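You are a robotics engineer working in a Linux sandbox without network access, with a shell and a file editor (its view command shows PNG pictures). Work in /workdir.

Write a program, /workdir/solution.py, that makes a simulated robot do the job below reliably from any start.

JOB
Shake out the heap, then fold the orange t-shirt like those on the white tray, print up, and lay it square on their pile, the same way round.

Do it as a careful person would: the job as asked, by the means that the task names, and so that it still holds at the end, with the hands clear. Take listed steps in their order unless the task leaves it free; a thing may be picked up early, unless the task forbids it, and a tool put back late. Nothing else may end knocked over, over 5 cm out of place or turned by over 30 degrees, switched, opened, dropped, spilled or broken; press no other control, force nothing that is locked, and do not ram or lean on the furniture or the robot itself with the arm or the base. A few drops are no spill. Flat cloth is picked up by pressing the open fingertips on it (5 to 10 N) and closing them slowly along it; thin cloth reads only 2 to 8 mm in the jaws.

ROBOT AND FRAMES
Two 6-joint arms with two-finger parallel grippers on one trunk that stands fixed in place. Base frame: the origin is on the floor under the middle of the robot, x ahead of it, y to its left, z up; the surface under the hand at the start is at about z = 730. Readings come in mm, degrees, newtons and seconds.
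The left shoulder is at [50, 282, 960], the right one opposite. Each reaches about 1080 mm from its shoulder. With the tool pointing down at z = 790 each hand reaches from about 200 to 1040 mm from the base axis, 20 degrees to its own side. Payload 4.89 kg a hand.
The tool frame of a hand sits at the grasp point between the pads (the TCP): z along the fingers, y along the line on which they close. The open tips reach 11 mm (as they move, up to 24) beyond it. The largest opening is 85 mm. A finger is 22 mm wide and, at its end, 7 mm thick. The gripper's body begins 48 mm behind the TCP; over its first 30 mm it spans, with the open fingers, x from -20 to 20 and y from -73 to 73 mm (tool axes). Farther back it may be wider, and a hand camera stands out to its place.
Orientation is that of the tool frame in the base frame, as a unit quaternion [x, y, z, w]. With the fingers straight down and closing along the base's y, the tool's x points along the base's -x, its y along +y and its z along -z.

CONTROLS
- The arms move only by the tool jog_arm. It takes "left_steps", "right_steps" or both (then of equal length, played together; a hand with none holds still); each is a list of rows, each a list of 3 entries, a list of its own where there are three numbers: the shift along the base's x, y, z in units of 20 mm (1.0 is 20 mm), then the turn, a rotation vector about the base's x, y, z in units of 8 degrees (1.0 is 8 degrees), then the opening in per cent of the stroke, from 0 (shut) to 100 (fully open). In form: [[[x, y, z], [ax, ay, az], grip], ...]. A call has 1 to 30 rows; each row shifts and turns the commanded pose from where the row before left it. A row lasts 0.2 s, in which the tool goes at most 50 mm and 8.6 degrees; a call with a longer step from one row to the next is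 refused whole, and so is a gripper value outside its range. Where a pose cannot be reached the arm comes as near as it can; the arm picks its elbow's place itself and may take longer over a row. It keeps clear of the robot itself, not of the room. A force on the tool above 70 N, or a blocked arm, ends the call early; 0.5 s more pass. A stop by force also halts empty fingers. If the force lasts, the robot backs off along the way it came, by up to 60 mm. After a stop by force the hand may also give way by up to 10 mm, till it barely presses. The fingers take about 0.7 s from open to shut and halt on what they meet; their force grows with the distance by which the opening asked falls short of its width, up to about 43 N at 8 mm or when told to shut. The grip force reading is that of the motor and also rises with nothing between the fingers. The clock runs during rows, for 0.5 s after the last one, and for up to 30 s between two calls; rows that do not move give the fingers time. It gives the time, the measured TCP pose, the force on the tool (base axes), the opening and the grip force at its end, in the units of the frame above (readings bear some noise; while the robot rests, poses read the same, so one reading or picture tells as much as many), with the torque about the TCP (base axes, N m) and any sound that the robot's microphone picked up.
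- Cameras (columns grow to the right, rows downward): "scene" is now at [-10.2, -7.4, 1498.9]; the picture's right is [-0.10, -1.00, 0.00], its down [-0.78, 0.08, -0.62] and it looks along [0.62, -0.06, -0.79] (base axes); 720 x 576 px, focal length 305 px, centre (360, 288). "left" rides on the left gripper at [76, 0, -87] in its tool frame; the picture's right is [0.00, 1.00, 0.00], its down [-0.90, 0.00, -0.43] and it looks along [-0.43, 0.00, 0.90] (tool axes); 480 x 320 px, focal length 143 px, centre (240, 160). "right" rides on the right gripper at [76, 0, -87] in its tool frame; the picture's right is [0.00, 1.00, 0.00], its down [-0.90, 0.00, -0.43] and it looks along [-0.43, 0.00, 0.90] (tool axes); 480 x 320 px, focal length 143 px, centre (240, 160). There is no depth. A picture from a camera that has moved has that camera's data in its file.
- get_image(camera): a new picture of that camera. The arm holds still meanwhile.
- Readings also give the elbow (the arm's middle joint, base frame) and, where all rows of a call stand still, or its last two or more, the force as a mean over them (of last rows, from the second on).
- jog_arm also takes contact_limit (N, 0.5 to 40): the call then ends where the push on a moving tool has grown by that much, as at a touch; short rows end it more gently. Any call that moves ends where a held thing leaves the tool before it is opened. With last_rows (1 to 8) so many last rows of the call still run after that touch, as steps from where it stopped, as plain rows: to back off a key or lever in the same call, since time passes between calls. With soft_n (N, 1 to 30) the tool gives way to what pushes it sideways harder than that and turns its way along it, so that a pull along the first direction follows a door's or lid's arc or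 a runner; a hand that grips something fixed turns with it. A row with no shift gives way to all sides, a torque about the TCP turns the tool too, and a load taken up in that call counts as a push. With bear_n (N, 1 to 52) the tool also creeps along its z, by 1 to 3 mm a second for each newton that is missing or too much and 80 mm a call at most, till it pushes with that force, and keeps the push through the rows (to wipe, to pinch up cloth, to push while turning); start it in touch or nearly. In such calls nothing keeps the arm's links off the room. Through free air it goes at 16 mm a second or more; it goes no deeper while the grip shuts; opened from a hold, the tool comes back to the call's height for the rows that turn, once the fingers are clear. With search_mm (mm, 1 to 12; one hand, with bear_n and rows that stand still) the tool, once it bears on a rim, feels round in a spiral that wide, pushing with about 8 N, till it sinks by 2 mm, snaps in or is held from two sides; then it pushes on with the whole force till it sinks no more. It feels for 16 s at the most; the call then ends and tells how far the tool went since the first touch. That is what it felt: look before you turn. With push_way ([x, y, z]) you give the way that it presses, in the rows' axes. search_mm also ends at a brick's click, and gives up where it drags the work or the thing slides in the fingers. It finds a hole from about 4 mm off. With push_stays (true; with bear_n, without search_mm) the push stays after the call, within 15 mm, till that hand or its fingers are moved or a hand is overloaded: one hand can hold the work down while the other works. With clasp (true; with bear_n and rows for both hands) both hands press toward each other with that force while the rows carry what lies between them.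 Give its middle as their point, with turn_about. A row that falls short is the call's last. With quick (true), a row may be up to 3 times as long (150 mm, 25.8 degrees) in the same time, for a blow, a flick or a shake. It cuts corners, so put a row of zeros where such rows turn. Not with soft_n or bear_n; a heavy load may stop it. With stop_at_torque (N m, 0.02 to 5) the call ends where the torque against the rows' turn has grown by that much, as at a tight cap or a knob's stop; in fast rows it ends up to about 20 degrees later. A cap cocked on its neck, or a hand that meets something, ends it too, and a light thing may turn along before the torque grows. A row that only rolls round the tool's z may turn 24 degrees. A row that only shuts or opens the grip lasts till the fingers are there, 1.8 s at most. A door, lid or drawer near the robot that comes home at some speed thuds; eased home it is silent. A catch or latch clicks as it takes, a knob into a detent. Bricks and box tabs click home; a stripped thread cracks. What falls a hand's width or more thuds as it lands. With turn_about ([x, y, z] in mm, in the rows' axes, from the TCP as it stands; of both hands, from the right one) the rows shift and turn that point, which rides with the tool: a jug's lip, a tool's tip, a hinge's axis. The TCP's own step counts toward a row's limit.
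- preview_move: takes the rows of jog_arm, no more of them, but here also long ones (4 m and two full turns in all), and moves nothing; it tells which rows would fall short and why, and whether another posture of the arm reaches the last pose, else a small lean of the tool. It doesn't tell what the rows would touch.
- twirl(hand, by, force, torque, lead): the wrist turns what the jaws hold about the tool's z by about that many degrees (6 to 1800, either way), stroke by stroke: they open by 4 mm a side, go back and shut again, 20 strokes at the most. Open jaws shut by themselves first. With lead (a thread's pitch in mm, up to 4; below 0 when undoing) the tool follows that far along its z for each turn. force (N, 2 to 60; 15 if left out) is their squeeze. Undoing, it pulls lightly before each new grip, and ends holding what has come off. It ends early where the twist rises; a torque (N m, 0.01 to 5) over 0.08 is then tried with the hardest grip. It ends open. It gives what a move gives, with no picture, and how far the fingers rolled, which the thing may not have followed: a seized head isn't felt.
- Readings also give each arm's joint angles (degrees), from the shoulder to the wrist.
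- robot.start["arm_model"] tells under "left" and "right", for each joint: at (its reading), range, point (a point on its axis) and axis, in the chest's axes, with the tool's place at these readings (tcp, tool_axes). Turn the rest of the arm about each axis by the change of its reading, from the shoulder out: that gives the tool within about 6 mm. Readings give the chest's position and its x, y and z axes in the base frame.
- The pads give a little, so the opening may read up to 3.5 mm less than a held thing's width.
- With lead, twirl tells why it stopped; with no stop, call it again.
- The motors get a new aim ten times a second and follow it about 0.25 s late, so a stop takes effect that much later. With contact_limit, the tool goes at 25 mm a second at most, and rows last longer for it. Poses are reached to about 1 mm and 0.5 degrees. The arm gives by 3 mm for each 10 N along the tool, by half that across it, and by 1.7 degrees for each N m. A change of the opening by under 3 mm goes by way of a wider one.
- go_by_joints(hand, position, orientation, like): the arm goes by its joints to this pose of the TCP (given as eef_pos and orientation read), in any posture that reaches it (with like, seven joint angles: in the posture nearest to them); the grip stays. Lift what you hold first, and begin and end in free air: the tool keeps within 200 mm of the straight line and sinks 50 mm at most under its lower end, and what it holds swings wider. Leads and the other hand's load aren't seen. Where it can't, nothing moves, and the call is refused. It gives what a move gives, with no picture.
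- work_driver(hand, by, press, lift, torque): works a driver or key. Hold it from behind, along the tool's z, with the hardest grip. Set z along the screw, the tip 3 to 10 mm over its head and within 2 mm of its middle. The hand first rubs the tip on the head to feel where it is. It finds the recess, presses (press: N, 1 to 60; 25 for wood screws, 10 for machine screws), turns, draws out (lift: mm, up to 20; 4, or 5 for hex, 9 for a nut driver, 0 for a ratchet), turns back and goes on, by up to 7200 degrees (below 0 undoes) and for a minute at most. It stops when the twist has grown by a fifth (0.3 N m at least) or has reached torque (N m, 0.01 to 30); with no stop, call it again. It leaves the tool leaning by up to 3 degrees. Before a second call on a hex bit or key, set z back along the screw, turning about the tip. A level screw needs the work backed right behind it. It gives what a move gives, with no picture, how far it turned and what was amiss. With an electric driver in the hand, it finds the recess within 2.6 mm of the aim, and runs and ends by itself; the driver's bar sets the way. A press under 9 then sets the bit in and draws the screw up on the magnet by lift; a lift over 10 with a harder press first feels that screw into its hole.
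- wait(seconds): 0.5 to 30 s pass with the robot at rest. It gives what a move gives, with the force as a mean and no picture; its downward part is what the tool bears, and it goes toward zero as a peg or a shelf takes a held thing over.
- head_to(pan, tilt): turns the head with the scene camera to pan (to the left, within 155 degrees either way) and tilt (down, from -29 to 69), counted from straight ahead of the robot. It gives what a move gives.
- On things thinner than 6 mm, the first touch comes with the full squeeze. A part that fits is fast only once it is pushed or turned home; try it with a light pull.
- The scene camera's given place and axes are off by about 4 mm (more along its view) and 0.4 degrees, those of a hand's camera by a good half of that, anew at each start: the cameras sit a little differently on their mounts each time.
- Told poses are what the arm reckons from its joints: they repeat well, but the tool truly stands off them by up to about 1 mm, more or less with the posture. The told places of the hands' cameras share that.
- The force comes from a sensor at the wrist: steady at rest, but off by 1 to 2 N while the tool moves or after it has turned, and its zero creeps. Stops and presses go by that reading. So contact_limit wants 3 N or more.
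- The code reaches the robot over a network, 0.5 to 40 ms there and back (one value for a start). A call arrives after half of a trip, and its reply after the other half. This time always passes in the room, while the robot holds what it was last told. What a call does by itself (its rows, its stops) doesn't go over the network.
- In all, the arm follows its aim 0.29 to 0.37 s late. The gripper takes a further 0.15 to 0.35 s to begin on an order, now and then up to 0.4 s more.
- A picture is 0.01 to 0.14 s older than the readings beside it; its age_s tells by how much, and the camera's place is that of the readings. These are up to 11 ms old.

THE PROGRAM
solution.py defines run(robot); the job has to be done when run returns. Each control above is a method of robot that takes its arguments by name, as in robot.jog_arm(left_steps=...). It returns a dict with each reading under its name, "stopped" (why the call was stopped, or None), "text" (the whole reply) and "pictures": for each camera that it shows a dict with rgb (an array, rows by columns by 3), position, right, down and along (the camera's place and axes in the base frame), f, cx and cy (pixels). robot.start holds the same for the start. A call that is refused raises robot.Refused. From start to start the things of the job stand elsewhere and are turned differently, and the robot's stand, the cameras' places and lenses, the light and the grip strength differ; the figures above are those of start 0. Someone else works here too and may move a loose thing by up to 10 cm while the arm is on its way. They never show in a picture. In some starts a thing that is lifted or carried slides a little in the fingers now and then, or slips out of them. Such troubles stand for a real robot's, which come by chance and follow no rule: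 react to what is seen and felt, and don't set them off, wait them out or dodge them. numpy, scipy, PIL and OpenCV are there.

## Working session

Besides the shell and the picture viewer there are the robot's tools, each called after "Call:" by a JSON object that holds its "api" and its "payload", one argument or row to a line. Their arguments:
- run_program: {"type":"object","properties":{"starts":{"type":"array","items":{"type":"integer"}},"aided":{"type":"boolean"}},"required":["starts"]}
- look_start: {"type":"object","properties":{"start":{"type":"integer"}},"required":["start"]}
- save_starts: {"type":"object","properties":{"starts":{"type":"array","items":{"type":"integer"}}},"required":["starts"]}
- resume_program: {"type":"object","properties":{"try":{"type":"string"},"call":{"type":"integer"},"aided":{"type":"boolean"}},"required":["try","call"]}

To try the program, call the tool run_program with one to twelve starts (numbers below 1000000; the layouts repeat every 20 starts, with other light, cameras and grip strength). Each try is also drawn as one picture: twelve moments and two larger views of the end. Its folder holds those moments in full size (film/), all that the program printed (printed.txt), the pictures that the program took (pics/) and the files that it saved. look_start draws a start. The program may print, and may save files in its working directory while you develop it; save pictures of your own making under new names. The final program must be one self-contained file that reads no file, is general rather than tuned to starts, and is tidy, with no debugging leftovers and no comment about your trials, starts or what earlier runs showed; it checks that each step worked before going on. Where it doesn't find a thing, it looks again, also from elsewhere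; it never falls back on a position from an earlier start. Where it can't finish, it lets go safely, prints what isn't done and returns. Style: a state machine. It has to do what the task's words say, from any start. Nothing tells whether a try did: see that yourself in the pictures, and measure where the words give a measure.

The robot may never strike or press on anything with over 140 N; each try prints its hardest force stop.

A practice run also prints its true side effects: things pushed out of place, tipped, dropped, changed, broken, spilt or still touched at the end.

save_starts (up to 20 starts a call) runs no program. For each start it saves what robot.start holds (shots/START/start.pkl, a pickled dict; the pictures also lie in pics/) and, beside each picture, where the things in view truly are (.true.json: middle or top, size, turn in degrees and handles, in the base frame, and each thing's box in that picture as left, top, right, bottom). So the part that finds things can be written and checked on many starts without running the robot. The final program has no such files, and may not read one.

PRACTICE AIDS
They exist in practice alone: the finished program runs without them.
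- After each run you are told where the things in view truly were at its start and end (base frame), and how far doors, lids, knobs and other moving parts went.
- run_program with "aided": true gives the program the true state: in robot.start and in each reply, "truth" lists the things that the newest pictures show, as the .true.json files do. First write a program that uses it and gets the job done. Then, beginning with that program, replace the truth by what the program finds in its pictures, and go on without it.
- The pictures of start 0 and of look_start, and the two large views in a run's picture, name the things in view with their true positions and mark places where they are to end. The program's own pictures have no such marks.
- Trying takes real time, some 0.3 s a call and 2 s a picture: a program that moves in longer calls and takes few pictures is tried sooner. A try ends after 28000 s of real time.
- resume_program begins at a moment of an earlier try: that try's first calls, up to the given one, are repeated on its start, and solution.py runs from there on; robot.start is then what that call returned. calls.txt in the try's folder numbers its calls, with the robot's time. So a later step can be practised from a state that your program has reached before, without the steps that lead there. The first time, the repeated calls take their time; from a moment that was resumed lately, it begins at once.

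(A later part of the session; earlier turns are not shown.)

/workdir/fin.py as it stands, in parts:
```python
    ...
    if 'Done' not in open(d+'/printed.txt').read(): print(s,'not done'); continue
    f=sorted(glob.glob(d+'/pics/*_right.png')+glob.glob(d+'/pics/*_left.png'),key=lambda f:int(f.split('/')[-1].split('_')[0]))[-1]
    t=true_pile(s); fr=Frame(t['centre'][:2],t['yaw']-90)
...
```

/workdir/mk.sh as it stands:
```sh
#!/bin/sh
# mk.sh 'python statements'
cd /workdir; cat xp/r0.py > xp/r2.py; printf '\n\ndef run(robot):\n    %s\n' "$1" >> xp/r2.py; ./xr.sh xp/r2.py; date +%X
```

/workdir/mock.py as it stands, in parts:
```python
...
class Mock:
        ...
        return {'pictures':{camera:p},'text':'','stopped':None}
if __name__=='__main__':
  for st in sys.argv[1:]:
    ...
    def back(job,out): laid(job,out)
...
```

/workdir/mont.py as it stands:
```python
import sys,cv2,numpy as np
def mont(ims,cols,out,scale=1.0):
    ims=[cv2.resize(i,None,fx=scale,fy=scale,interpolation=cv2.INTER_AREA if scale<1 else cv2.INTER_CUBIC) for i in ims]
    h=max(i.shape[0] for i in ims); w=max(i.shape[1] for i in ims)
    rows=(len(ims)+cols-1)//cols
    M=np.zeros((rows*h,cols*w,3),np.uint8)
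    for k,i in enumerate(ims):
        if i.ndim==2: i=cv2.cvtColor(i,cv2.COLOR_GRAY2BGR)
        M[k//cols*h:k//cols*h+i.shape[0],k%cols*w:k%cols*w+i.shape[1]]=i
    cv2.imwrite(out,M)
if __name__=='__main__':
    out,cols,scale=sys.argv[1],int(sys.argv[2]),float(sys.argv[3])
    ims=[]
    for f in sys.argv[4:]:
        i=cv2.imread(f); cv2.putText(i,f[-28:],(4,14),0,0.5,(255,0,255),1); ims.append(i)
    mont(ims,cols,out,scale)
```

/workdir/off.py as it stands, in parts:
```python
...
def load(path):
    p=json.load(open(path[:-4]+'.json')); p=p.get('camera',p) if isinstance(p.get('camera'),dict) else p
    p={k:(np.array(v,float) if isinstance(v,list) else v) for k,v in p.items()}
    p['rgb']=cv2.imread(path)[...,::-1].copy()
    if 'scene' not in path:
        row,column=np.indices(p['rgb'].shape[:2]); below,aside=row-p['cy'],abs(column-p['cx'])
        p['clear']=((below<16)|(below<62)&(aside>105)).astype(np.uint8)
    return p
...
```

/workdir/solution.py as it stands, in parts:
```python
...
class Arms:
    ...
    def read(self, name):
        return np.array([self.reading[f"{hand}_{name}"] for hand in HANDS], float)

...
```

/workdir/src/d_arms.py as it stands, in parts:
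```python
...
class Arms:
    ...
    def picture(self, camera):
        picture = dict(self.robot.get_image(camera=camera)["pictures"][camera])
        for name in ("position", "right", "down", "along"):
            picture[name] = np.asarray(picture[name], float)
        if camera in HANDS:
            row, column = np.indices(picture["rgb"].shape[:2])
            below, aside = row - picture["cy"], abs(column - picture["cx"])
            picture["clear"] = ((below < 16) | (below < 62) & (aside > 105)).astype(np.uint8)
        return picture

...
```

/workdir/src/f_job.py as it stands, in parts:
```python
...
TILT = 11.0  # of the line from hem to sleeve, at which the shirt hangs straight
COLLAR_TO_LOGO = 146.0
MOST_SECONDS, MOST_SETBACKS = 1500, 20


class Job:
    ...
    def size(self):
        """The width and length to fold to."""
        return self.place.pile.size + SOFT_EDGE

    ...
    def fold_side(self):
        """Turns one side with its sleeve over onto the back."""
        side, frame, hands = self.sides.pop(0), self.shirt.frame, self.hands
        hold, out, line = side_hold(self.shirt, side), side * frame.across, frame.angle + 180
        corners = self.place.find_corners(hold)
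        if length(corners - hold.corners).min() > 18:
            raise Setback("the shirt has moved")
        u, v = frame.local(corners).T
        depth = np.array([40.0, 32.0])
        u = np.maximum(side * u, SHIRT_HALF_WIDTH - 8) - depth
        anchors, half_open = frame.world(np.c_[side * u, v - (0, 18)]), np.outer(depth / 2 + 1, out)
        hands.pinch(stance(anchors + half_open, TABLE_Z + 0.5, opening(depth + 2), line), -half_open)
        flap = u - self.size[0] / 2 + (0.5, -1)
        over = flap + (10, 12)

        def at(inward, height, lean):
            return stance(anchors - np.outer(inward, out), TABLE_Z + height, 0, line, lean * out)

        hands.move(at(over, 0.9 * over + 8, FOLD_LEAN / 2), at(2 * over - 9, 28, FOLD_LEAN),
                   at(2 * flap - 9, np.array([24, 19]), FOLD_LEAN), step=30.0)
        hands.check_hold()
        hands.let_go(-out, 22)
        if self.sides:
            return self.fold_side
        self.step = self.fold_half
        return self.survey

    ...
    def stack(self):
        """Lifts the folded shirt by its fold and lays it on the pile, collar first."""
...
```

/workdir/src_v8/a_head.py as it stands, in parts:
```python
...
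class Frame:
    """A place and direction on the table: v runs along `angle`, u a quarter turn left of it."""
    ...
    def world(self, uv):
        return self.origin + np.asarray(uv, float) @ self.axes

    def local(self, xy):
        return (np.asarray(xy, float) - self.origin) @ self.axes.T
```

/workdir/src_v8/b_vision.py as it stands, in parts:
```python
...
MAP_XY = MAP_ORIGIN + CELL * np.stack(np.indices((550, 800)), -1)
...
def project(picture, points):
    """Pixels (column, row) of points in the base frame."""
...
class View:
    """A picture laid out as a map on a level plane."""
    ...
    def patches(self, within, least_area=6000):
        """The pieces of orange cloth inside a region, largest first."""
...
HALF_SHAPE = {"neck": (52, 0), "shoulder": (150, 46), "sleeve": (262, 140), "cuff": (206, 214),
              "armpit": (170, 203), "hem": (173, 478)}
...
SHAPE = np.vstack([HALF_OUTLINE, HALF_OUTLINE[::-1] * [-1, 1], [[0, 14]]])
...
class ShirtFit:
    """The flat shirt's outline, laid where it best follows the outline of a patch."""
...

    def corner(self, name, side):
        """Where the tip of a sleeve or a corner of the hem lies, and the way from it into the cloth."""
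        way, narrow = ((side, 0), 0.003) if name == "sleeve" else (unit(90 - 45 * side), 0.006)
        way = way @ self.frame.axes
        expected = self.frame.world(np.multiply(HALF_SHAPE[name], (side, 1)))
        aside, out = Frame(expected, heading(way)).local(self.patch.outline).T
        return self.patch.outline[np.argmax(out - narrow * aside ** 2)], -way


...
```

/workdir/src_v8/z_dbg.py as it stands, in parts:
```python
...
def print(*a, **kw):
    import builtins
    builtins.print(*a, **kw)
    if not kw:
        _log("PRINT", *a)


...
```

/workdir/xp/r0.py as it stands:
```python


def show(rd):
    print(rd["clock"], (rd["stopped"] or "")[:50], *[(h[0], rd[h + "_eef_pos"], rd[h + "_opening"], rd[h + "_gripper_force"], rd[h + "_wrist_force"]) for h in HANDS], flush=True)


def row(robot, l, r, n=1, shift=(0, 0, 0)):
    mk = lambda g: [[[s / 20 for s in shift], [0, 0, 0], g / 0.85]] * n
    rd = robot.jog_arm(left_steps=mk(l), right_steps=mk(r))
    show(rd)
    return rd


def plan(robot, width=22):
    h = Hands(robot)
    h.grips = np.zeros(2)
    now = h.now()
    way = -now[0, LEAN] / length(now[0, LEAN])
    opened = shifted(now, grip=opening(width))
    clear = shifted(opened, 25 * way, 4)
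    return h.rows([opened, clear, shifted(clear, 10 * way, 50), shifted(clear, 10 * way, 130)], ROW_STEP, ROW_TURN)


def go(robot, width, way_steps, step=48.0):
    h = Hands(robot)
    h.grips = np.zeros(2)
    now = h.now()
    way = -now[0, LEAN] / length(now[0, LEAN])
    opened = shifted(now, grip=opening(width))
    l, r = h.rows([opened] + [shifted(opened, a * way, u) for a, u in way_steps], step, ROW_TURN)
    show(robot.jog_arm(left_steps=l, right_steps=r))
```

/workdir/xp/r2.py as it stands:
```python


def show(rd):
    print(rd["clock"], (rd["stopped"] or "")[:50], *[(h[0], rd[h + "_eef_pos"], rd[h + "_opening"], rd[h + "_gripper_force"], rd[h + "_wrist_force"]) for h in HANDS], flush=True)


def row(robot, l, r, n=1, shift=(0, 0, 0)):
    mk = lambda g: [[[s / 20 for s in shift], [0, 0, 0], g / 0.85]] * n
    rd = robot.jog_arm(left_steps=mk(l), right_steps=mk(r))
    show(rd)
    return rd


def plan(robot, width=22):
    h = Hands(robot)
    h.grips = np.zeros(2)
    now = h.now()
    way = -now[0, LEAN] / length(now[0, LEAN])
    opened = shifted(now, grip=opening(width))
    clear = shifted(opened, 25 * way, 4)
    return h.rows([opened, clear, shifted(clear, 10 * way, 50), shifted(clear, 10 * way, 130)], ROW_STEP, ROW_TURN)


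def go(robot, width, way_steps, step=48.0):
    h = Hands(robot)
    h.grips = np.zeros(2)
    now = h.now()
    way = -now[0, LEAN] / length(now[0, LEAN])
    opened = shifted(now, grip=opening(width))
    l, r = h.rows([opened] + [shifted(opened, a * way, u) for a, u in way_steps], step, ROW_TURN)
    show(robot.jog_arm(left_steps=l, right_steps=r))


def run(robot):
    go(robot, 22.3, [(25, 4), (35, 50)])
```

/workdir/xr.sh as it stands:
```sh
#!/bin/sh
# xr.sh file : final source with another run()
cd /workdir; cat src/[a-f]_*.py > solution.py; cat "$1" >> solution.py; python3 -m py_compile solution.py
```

View /workdir/v/a.png

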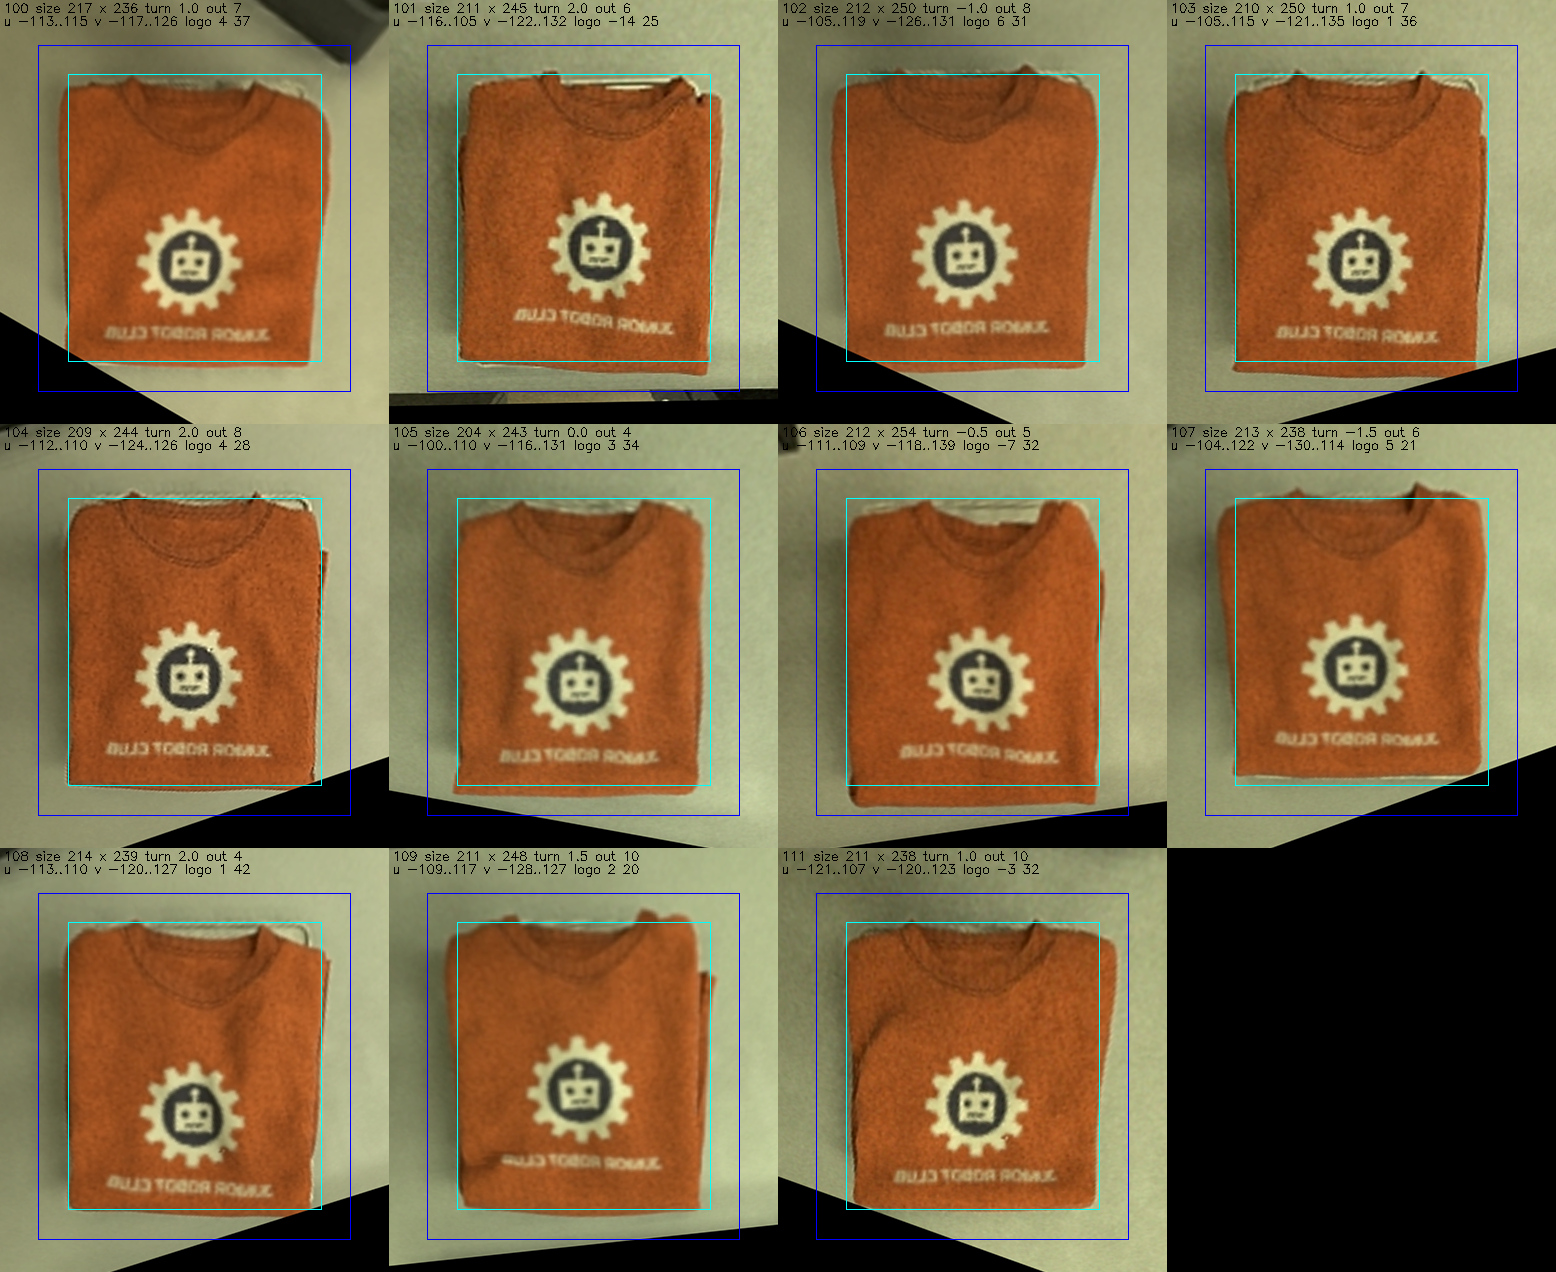

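```bash
cd /workdir && cat > seq.py <<'EOF'
"""seq.py DIR...: last top views (flat, strip, packet)"""
import sys
from off import *
ims=[]
for d in sys.argv[1:]:
    fs=sorted(glob.glob(d+'/pics/*_right.png')+glob.glob(d+'/pics/*_left.png'),key=lambda f:int(f.split('/')[-1].split('_')[0]))
    P=[(f,load(f)) for f in fs[-22:]]
    tops=[(f,p) for f,p in P if p['position'][2]>1090 and p['position'][1]>-100 and f.endswith('left.png')]
    print(d,[(f.split('/')[-1],p['position'].round().tolist()) for f,p in tops])
    flat=[x for x in tops if x[1]['position'][2]>1300][-1]; rest=[x for x in tops if 1095<x[1]['position'][2]<1130][-2:]
    region=MAP_XY[...,1]>-170
    v=View(flat[1]); fit=ShirtFit(v.patches(region)[0]); fr=fit.frame
    for (f,p),z in zip([flat]+rest,(734,740,748)):
        uv=np.stack(np.meshgrid(np.arange(-290,290,1.15),np.arange(-50,530,1.15)),-1)
        px=project(p,np.dstack([fr.world(uv),np.full(uv.shape[:2],z)])).astype(np.float32)
        im=cv2.remap(p['rgb'],px,None,cv2.INTER_CUBIC)[...,::-1].copy(); im=np.clip(im*(170/np.percentile(im[...,2],70)),0,255).astype(np.uint8)
        q=lambda a:np.round((np.array(a)+(290,50))/1.15).astype(np.int32)
        cv2.polylines(im,[q(SHAPE)],True,(255,255,0),1)
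        for u in (-104,0,104): cv2.polylines(im,[q([[u,-50],[u,530]])],False,(255,0,0),1)
        cv2.putText(im,d.split('start')[1],(3,14),0,0.5,(0,0,0),1)
        ims.append(im)
mont(ims,3,'v/a.png',1.0)
EOF
python3 seq.py runs/025_start101 runs/025_start106 runs/025_start108
```

```text
runs/025_start101 [('069_left.png', [549.0, 145.0, 1352.0]), ('092_left.png', [538.0, 173.0, 1353.0]), ('112_left.png', [531.0, 176.0, 1353.0]), ('122_left.png', [511.0, 230.0, 1353.0]), ('134_left.png', [514.0, 196.0, 1354.0]), ('159_left.png', [551.0, 197.0, 1109.0]), ('170_left.png', [606.0, 61.0, 1118.0])]
runs/025_start106 [('037_left.png', [440.0, 175.0, 1352.0]), ('067_left.png', [547.0, 143.0, 1354.0]), ('091_left.png', [524.0, 162.0, 1352.0]), ('100_left.png', [500.0, 217.0, 1353.0]), ('113_left.png', [517.0, 190.0, 1353.0]), ('138_left.png', [563.0, 191.0, 1108.0]), ('149_left.png', [630.0, 44.0, 1117.0])]
runs/025_start108 [('068_left.png', [545.0, 148.0, 1353.0]), ('092_left.png', [550.0, 150.0, 1354.0]), ('113_left.png', [529.0, 179.0, 1353.0]), ('121_left.png', [501.0, 231.0, 1353.0]), ('135_left.png', [520.0, 198.0, 1353.0]), ('158_left.png', [576.0, 200.0, 1108.0]), ('169_left.png', [621.0, 72.0, 1117.0])]
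```

View /workdir/v/a.png

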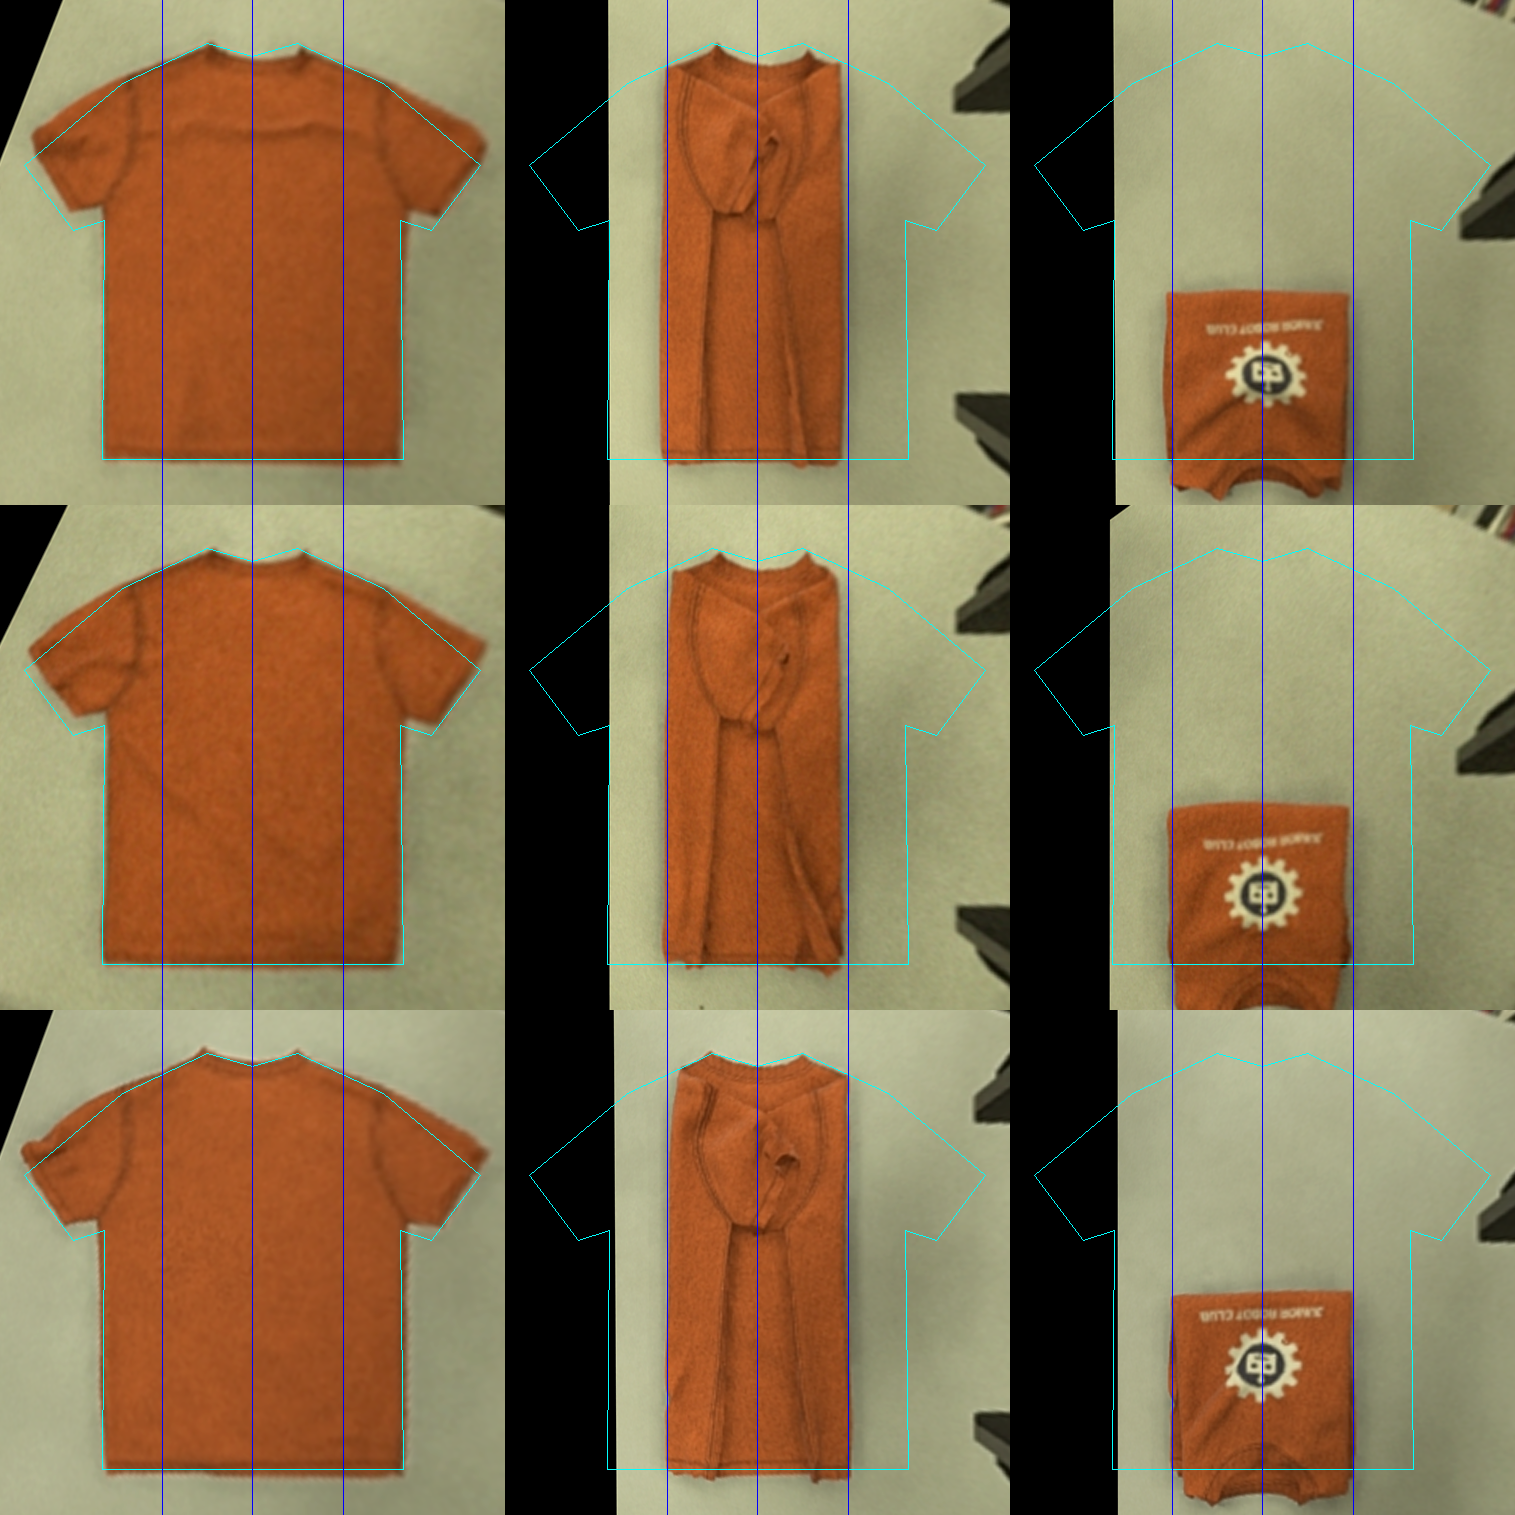

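```bash
cd /workdir && cat > stat.py <<'EOF'
import sys
from off import *
from multiprocessing import Pool
def tips(L,sign=1):
    out=[]
    for s in (-1,1):
        m=(s*L[:,0]>20)&(s*L[:,0]<82); P=L[m]; k=np.argsort(sign*P[:,1]+0.004*(abs(P[:,0])-52)**2)[:2]; out.append(P[k,0].mean())
    return np.mean(out)
def one(d):
    fs=sorted(glob.glob(d+'/pics/*_right.png')+glob.glob(d+'/pics/*_left.png'),key=lambda f:int(f.split('/')[-1].split('_')[0]))
    J=[(f,json.load(open(f[:-4]+'.json'))) for f in fs]
    pos=lambda j:(j.get('camera') if isinstance(j.get('camera'),dict) else j)['position']
    tops=[(f,pos(j)) for f,j in J if pos(j)[2]>1090 and pos(j)[1]>-100 and f.endswith('left.png') and (pos(j)[2]>1300 or pos(j)[2]<1125)]
    res=[]
    for k in range(len(tops)-2):
        if tops[k][1][2]>1300 and abs(tops[k+1][1][2]-1108)<4 and abs(tops[k+2][1][2]-1117)<4:
            region=MAP_XY[...,1]>-170
            fit=ShirtFit(View(load(tops[k][0])).patches(region)[0]); fr=fit.frame; F=fr.local(fit.patch.outline)
            S=fr.local(View(load(tops[k+1][0]),740).patches(region)[0].outline)
            pp=View(load(tops[k+2][0]),748).patches(region)[0]; P=fr.local(pp.outline)
            e=lambda L,a,b:[np.median(L[(s*L[:,0]>60)&(L[:,1]>a)&(L[:,1]<b),0]) for s in (-1,1)]
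            res.append((d[5:],[*e(F,260,440),tips(F),*e(S,40,120),*e(S,200,280),*e(S,380,450),tips(S),*e(P,320,440),fr.local(pp.logo)[0] if pp.logo is not None else np.nan,tips(P,-1),fr.angle]))
    return res
if __name__=='__main__':
    ds=[d for r in sys.argv[1:] for d in sorted(glob.glob(f'runs/{r}_start*'))]
    R=[x for r in Pool(6).map(one,ds) for x in r]
    print(' '*14,'flank flank collar| sh sh mid mid hem hem collar| pk pk logo collar ang')
    for n,v in R: print('%-14s'%n,' '.join('%5.0f'%x for x in v))
    A=np.array([v for n,v in R]); print('%-14s'%'mean',' '.join('%5.1f'%x for x in np.nanmean(A,0))); print('%-14s'%'sd',' '.join('%5.1f'%x for x in np.nanstd(A,0)))
EOF
mv stat.py stt.py; python3 stt.py 021 022 025 2>&1 | tail -50
```

```text
               flank flank collar| sh sh mid mid hem hem collar| pk pk logo collar ang
021_start64     -169   170    -1  -103   106  -103   104  -102   110     1  -103   109     4    -1   294
021_start68     -172   174    -2   -99   106  -100   102  -100   101     2  -101   101    -0    -3   286
021_start70     -169   170     0  -106   104  -109   102  -110   100     1  -113    99     1     5   292
021_start71     -172   173    -2  -103    99  -102   100  -105    99     1  -105   100     3     6   292
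021_start72     -165   167    -2  -102   102  -107   104  -103    96     3  -108   100     2     1   293
021_start73     -170   172    -8  -105   112  -104   107  -101    96    -8  -103   114    -2    -8   293
021_start74     -170   172    -4  -105   104  -108   101  -106    99    -1  -108   101     3     2   294
021_start75     -170   171    -1  -106   102  -107   103  -105   104     0  -105   101    -1     2   294
021_start76     -165   168    -9  -111   103  -108   100  -109    98   -10  -112    98    -7    -2   291
021_start77     -171   174    -2  -102   106  -102   103  -106   104    -4  -106   102    -1    -1   292
021_start78     -172   171    -1  -106   104  -103   102  -103   100    -1  -104   101     0    -2   290
021_start79     -173   174    -2  -108   102  -106    99  -110    99    -2  -109    98     3    -4   290
022_start55     -172   172     2  -104    97  -108    99  -115   103     1  -115    98    -2   -12   293
022_start55     -165   165    -0  -113    98  -117   101  -110   102     1  -115   107     8    14   300
022_start56     -171   170     0  -101    99  -105    99  -109    98    -1  -109    99     3    -4   291
022_start58     -171   173    -4   -97   102   -97   102   -97   103    -3   -96   103     0     5   291
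022_start58     -164   169     1   -99   100   -99   101   -98   106     2   -99   105     0     3   290
022_start60     -171   173    -3  -102   104  -103   102  -103   106    -3  -106   102     1     1   291
022_start60     -172   173     1  -101   101  -103   104  -102   106    -1  -101   102    -0     9   292
022_start61     -172   174    -2   -99   103   -99   101   -99   104    -2  -100   103     3     1   291
022_start61     -172   172    -1   -99   101  -100   105   -99   109     2   -98   105     2    -1   292
022_start62     -170   171    -1   -97   100  -102   102   -99   104    -1  -107    98    -5     8   294
022_start63     -168   169   -12   -99    98  -100   101  -100   101    -9   -99   101    -2    -5   290
022_start63     -166   167    -0   -93   101   -98   101   -99    98     6   -99   102     4     9   293
022_start64     -169   170    -9   -99   100  -102   102  -106   104    -7  -105   103    -2    -2   294
022_start64     -165   168    -5  -102   102  -103   102  -106   106    -2  -105   105    -5    -2   291
022_start65     -170   170     0  -100    99  -103   102  -110   104     3  -104   107     8     9   294
022_start65     -165   160     2  -100    98  -104   100  -115   101     2  -107   100    -3   -12   296
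022_start66     -169   170    -3  -101    99  -105   101  -107   102    -4  -109   103     1     4   290
022_start66     -167   168     4  -104    98  -108    97  -114    95     3  -112    93     3     1   296
022_start67     -170   171    -1   -95    98   -95   102   -98   105    -2   -97   107     2     2   296
022_start67     -172   171     0   -97   103  -100   103   -97   104    -0   -97   111     7    10   297
022_start69     -170   170     2   -97    98  -101   101  -106   102    -0  -105   100    -4    -4   292
022_start69     -168   168    -0   -99    98  -103   101  -106   102     1  -105   100     1    -1   293
025_start100    -173   172    -2  -104    99  -104    99  -109   101    -1  -110   101    -0    -1   290
025_start101    -169   170     2  -107    96  -110    98  -112    98     6  -113    97     6     4   291
025_start102    -173   173    -2   -96    99   -97    96   -99    99    -1   -90   111     9    -1   292
025_start103    -173   174    -2   -97    98  -100    98  -106   104    -2  -104   101    -0     2   290
025_start104    -169   170    -3   -96    97  -101    98  -105   102    -2  -102   100    -5    -3   292
025_start105    -171   171    -1  -104    98  -105   100  -103   107     3  -104   102     2    11   292
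025_start106    -167   168     4  -101    93  -106    95  -106    96     5  -107    96     1     7   296
025_start107    -169   169     4  -100    99  -100   102  -102   103     3  -102   103     4     2   291
025_start108    -173   173    -3   -98   102  -102   100  -105   107    -2  -105   103     0    -7   291
025_start109    -170   170    -0  -101    95  -104    97  -107    99    -1  -107    97    -1     0   292
025_start111    -174   173    -0  -101    97  -102    97  -109    96    -1  -109    94    -3    -1   290
mean           -169.8 170.5  -1.5 -101.3 100.4 -103.2 100.8 -104.8 101.9  -0.6 -104.9 101.8   0.8   0.9 292.4
sd               2.6   2.7   3.3   4.1   3.5   4.0   2.4   4.8   3.5   3.5   5.3   4.3   3.6   5.6   2.3
```

```bash
cd /workdir && cat > stt2.py <<'EOF'
import glob,re,ast,numpy as np
from off import Frame
R=[]
for d in sorted(glob.glob('runs/02[12]_start*')):
    truth=None; cur=None
    for l in open(d+'/log.txt'):
        m=re.search(r"pic \w+ (\{.*\})",l)
        if m: truth=ast.literal_eval(m[1])
        m=re.search(r"INSPECT.*fold_side\s+(\[.*?\]) ([-\d.]+)",l)
        if m:
            fr=Frame(ast.literal_eval(m[1]),float(m[2])); oc=fr.local(np.array(truth['own_corners'])[:,:2]); cur=[d[5:],fr.local(truth['neck'][:2])[0],oc[:2,0].mean(),oc[2:,0].mean()]
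        m=re.search(r"FOLDED.*?(\[[-\d., ]+\]) ([-\d.]+) aim",l)
        if m and cur:
            b=Frame(ast.literal_eval(m[1]),float(m[2])); s=-1 if 'logo' in l else 1
            cur+=[s*b.local(truth['neck'][:2])[0]]
        m=re.search(r"CHECK.*logo (\[.*?\]).*TRUE (\(.*\))",l)
        if m and cur and len(cur)==6:
            c,n,z=ast.literal_eval(m[2]); c=np.array(c); cur+=[-(n[0]-c[:,0].mean()),-c[:,0].mean(),-ast.literal_eval(m[1])[0]]; R.append(cur); cur=None
print(' '*14,' neck   hem sleeves strip packet final centre logo')
for r in R: print('%-14s'%r[0],' '.join('%6.1f'%x for x in r[1:]))
A=np.array([r[1:] for r in R]); print(A.mean(0).round(1),A.std(0).round(1)); print(np.corrcoef(A.T).round(2))
EOF
python3 stt2.py
```

```text
                neck   hem sleeves strip packet final centre logo
021_start64      -0.5   -9.6   -4.9    1.4   -2.6   -3.7   -0.3   -1.9
021_start68      -5.5   -0.5   -3.8   -3.1   -7.2    4.1   -2.2   -0.3
021_start70       3.4   -0.3    0.7    7.5   16.7   13.0    3.3   10.1
021_start71       0.4   -0.4    2.0    3.2    6.9    2.0   -6.6    1.0
021_start72      -0.3   -0.1    0.4    0.9    4.3    0.8    5.2    6.1
021_start73     -14.1  -11.9  -10.4  -12.2   -9.5   -4.7   -2.6  -10.2
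021_start74      -0.5   -0.0    0.8    5.8    6.6    3.0   -3.9    2.6
021_start75      -0.3   -1.5    3.3    4.1    3.7    9.6   -0.3   -0.6
021_start76      -9.0   -3.5   -7.4   -2.1    3.6    3.5   -2.1    0.5
021_start77      -3.7   -1.7   -1.7   -1.8   -1.5   -2.1   -4.3   -1.8
021_start78       1.0    4.6   -5.3    0.2    2.1    3.1    1.1    1.8
021_start79      -0.2    2.6   11.2    6.2    3.5   -7.7    6.0    8.0
022_start55       2.6    6.6   -5.0   14.5   20.0   16.0    9.2   17.7
022_start56      -1.4   10.5    7.3    0.4    2.8    9.6    2.3    7.8
022_start58       0.0   -5.7   -1.4    1.2   -3.3   -0.1  -10.0   -6.8
022_start60      -5.3   -4.5    2.1   -1.8    1.2    3.0   -4.2    0.3
022_start60      -0.2   -2.4   -5.8    1.8    4.7    4.1    3.4    1.4
022_start61      -0.5   -9.3    1.3   -0.2    0.0   -0.8   -3.0   -5.9
022_start62      -3.4   -3.1   -8.4   -4.2    1.6    5.0    4.7    4.7
022_start63      -8.6    5.5   -2.3   -8.9   -5.5   -3.0   -9.5   -8.1
022_start63       1.5   -1.9   -2.1    3.4   12.0    9.1   -4.7   -0.4
022_start64      -5.3   -5.0   -4.1   -2.8    3.1    0.4   -3.8   -5.4
022_start65       0.1   -5.2    1.1    2.6   22.2    7.0    2.5    4.4
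022_start65       4.2   -5.5   -1.6    2.7    0.9    4.1    1.1   -0.0
022_start66      -4.4    3.1   -4.3   -0.6    5.4    6.2    2.7    7.0
022_start66       5.6    2.7    8.3    9.6   20.2   13.6    1.1   10.7
022_start67      -3.7   -5.1   -4.0   -4.4    3.6    4.9    1.4    1.5
022_start69      -2.9   -3.0    0.5   -5.2   -0.2    1.8   -2.1   -2.9
022_start69      -0.8   -2.7    0.2    0.5    5.0   -2.0   -0.9   -1.5
[-1.8 -1.6 -1.2  0.6  4.1  3.4 -0.6  1.4] [4.1 4.9 4.8 5.3 7.6 5.5 4.4 6. ]
[[1.   0.27 0.5  0.84 0.64 0.49 0.36 0.57]
 [0.27 1.   0.38 0.38 0.32 0.42 0.29 0.62]
 [0.5  0.38 1.   0.47 0.32 0.09 0.07 0.33]
 [0.84 0.38 0.47 1.   0.76 0.57 0.45 0.75]
 [0.64 0.32 0.32 0.76 1.   0.72 0.47 0.74]
 [0.49 0.42 0.09 0.57 0.72 1.   0.4  0.67]
 [0.36 0.29 0.07 0.45 0.47 0.4  1.   0.78]
 [0.57 0.62 0.33 0.75 0.74 0.67 0.78 1.  ]]
```

```bash
cd /workdir && ./mk.sh 'row(robot, 0, 0, 3); go(robot, 22, [(25, 4), (35, 50)])'
```

```text
12:35:18
```

Call:
{"api": "resume_program", "payload": {
  "try": "025_start110",
  "call": 112
}}

```text
start 110: the program ran to its end; ended at 198 s after 2 calls; force stops 0; side effects: none; picture: runs/037_start110/film.png
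truly, at the start (base frame, mm): orange club t-shirt middle [574.0, 20.0, 765.0], its own corners (two of the hem, then the upper outer ends) [[493.0, 25.0, 732.0], [569.0, 43.0, 731.0], [591.0, -78.0, 731.0], [513.0, 93.0, 733.0]], the middle of its top edge [665.0, -33.0, 731.0], 17% lying open; folded orange t-shirt middle [398.0, -358.0, 786.0], turned -107.0 degrees; folded orange t-shirt middle [399.0, -371.0, 765.0], turned -105.0 degrees; folded orange t-shirt middle [406.0, -364.0, 744.0], turned -108.0 degrees; white shirt tray middle [402.0, -362.0, 735.0], turned -107.0 degrees
truly, at the end (base frame, mm): orange club t-shirt middle [559.0, 214.0, 737.0], its own corners (two of the hem, then the upper outer ends) [[716.0, 3.0, 761.0], [596.0, -31.0, 752.0], [545.0, 335.0, 752.0], [500.0, 308.0, 744.0]], the middle of its top edge [485.0, 419.0, 732.0], 54% lying open; folded orange t-shirt middle [398.0, -358.0, 786.0], turned -107.0 degrees; folded orange t-shirt middle [406.0, -364.0, 744.0], turned -108.0 degrees; folded orange t-shirt middle [399.0, -371.0, 765.0], turned -105.0 degrees; white shirt tray middle [402.0, -362.0, 735.0], turned -107.0 degrees
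195.9  ('l', [529.1, 328.4, 771.3], 3.6, 14.5, [1.2, 1.2, 1.9]) ('r', [576.8, -23.1, 767.5], 3.1, 39.0, [0.8, 2.0, -3.8])
197.7  ('l', [561.8, 340.8, 821.6], 21.6, 0.1, [1.1, 0.8, 1.2]) ('r', [609.3, -10.7, 817.3], 22.1, 0.1, [0.4, 2.2, -4.0])
```

```bash
cd /workdir && ./mk.sh 'go(robot, 22, [(26, 4), (35, 50)])'
```

```text
12:36:55
```

Call:
{"api": "resume_program", "payload": {
  "try": "025_start110",
  "call": 112
}}

```text
start 110: the program ran to its end; ended at 197 s after 1 calls; force stops 0; side effects: none; picture: runs/038_start110/film.png
truly, at the start (base frame, mm): orange club t-shirt middle [574.0, 20.0, 765.0], its own corners (two of the hem, then the upper outer ends) [[493.0, 25.0, 732.0], [569.0, 43.0, 731.0], [591.0, -78.0, 731.0], [513.0, 93.0, 733.0]], the middle of its top edge [665.0, -33.0, 731.0], 17% lying open; folded orange t-shirt middle [398.0, -358.0, 786.0], turned -107.0 degrees; folded orange t-shirt middle [399.0, -371.0, 765.0], turned -105.0 degrees; folded orange t-shirt middle [406.0, -364.0, 744.0], turned -108.0 degrees; white shirt tray middle [402.0, -362.0, 735.0], turned -107.0 degrees
truly, at the end (base frame, mm): orange club t-shirt middle [559.0, 214.0, 737.0], its own corners (two of the hem, then the upper outer ends) [[716.0, 3.0, 761.0], [593.0, -31.0, 753.0], [548.0, 337.0, 752.0], [500.0, 308.0, 744.0]], the middle of its top edge [485.0, 419.0, 732.0], 54% lying open; folded orange t-shirt middle [398.0, -358.0, 786.0], turned -107.0 degrees; folded orange t-shirt middle [406.0, -364.0, 744.0], turned -108.0 degrees; folded orange t-shirt middle [399.0, -371.0, 765.0], turned -105.0 degrees; white shirt tray middle [402.0, -362.0, 735.0], turned -107.0 degrees
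196.7  ('l', [562.1, 340.9, 822.0], 21.6, 0.2, [1.1, 1.3, 1.1]) ('r', [609.1, -10.7, 817.8], 22.1, 0.1, [0.8, 2.3, -4.0])
```

```bash
cd /workdir && ./mk.sh 'go(robot, 22, [(25, 3.5), (35, 50)])'
```

```text
12:38:40
```

Call:
{"api": "resume_program", "payload": {
  "try": "025_start110",
  "call": 112
}}

```text
start 110: the program ran to its end; ended at 197 s after 1 calls; force stops 0; side effects: none; picture: runs/039_start110/film.png
truly, at the start (base frame, mm): orange club t-shirt middle [574.0, 20.0, 765.0], its own corners (two of the hem, then the upper outer ends) [[493.0, 25.0, 732.0], [569.0, 43.0, 731.0], [591.0, -78.0, 731.0], [513.0, 93.0, 733.0]], the middle of its top edge [665.0, -33.0, 731.0], 17% lying open; folded orange t-shirt middle [398.0, -358.0, 786.0], turned -107.0 degrees; folded orange t-shirt middle [399.0, -371.0, 765.0], turned -105.0 degrees; folded orange t-shirt middle [406.0, -364.0, 744.0], turned -108.0 degrees; white shirt tray middle [402.0, -362.0, 735.0], turned -107.0 degrees
truly, at the end (base frame, mm): orange club t-shirt middle [559.0, 214.0, 738.0], its own corners (two of the hem, then the upper outer ends) [[716.0, 3.0, 761.0], [593.0, -31.0, 753.0], [547.0, 336.0, 752.0], [500.0, 308.0, 744.0]], the middle of its top edge [485.0, 419.0, 732.0], 54% lying open; folded orange t-shirt middle [398.0, -358.0, 786.0], turned -107.0 degrees; folded orange t-shirt middle [406.0, -364.0, 744.0], turned -108.0 degrees; folded orange t-shirt middle [399.0, -371.0, 765.0], turned -105.0 degrees; white shirt tray middle [402.0, -362.0, 735.0], turned -107.0 degrees
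196.7  ('l', [562.4, 340.7, 821.9], 21.6, 0.2, [1.0, 1.2, 1.1]) ('r', [608.8, -10.5, 817.3], 22.1, 0.1, [0.8, 2.3, -4.0])
```

```bash
cd /workdir && ./mk.sh 'go(robot, 22, [(25, 4), (28, 14)], 13.0)'
```

```text
12:40:26
```

Call:
{"api": "resume_program", "payload": {
  "try": "025_start110",
  "call": 112
}}

```text
start 110: the program ran to its end; ended at 197 s after 1 calls; force stops 1, the hardest at 70 N; side effects: club shirt is still touched; picture: runs/040_start110/film.png
truly, at the start (base frame, mm): orange club t-shirt middle [574.0, 20.0, 765.0], its own corners (two of the hem, then the upper outer ends) [[493.0, 25.0, 732.0], [569.0, 43.0, 731.0], [591.0, -78.0, 731.0], [513.0, 93.0, 733.0]], the middle of its top edge [665.0, -33.0, 731.0], 17% lying open; folded orange t-shirt middle [398.0, -358.0, 786.0], turned -107.0 degrees; folded orange t-shirt middle [399.0, -371.0, 765.0], turned -105.0 degrees; folded orange t-shirt middle [406.0, -364.0, 744.0], turned -108.0 degrees; white shirt tray middle [402.0, -362.0, 735.0], turned -107.0 degrees
truly, at the end (base frame, mm): orange club t-shirt middle [558.0, 214.0, 738.0], its own corners (two of the hem, then the upper outer ends) [[716.0, 3.0, 761.0], [546.0, -48.0, 768.0], [538.0, 327.0, 760.0], [499.0, 307.0, 744.0]], the middle of its top edge [485.0, 419.0, 732.0], 54% lying open; folded orange t-shirt middle [398.0, -358.0, 786.0], turned -107.0 degrees; folded orange t-shirt middle [406.0, -364.0, 744.0], turned -108.0 degrees; white shirt tray middle [402.0, -362.0, 735.0], turned -107.0 degrees; folded orange t-shirt middle [399.0, -371.0, 765.0], turned -105.0 degrees
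196.7 stopped in row 4 (right hand): the force on the to ('l', [547.0, 334.8, 774.7], 21.6, 0.1, [1.5, 1.4, 1.4]) ('r', [574.5, -24.4, 781.4], 0.0, 0.1, [1.1, 2.6, -3.5])
```

```bash
cd /workdir && python3 - <<'EOF'
def sub(f,a,b):
    s=open(f).read(); assert s.count(a)==1,(f,a); open(f,'w').write(s.replace(a,b))
sub('src/b_vision.py','''    def corner(self, name, side):
''','''    def collar_offset(self):
        """How far beside the centre line the middle between the collar's two tips lies."""
        u, v = self.frame.local(self.patch.outline).T
        tips = [u[np.argsort(v + 0.004 * (side * u - HALF_SHAPE["neck"][0]) ** 2)[:2]] for side in (1, -1)]
        return np.clip(np.mean(tips), -10, 5)

    def corner(self, name, side):
''')
sub('src/f_job.py','''        flap = u - self.size[0] / 2 + (0.5, -1)
''','''        flap = u - self.size[0] / 2 + (0.5, -1) - side * (self.shirt.collar_offset() + COLLAR_DRIFT)
''')
sub('src/f_job.py','''COLLAR_TO_LOGO = 146.0
''','''COLLAR_TO_LOGO = 146.0
COLLAR_DRIFT = 3.5  # sideways, as the strip is turned over
''')
sub('src/f_job.py','''"""Turns one side with its sleeve over onto the back."""''','''"""Turns one side with its sleeve over onto the back, half the pile's width from the collar's middle."""''')
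sub('stt.py','tips(F),','fit.collar_offset(),')
EOF
python3 stt.py 022 025 | awk '{print $1,$4}' | tr '\n' ' '; ./build.sh final; awk 'length>120' solution.py; cp solution.py final_v9.py
```

```text
flank sh 022_start55 2 022_start55 -0 022_start56 0 022_start58 -4 022_start58 1 022_start60 -3 022_start60 1 022_start61 -2 022_start61 -1 022_start62 -1 022_start63 -10 022_start63 -0 022_start64 -9 022_start64 -5 022_start65 0 022_start65 2 022_start66 -3 022_start66 4 022_start67 -1 022_start67 0 022_start69 2 022_start69 -0 025_start100 -2 025_start101 2 025_start102 -2 025_start103 -2 025_start104 -3 025_start105 -1 025_start106 4 025_start107 4 025_start108 -3 025_start109 -0 025_start111 -0 mean -0.9 sd 3.1 1089 solution.py
```

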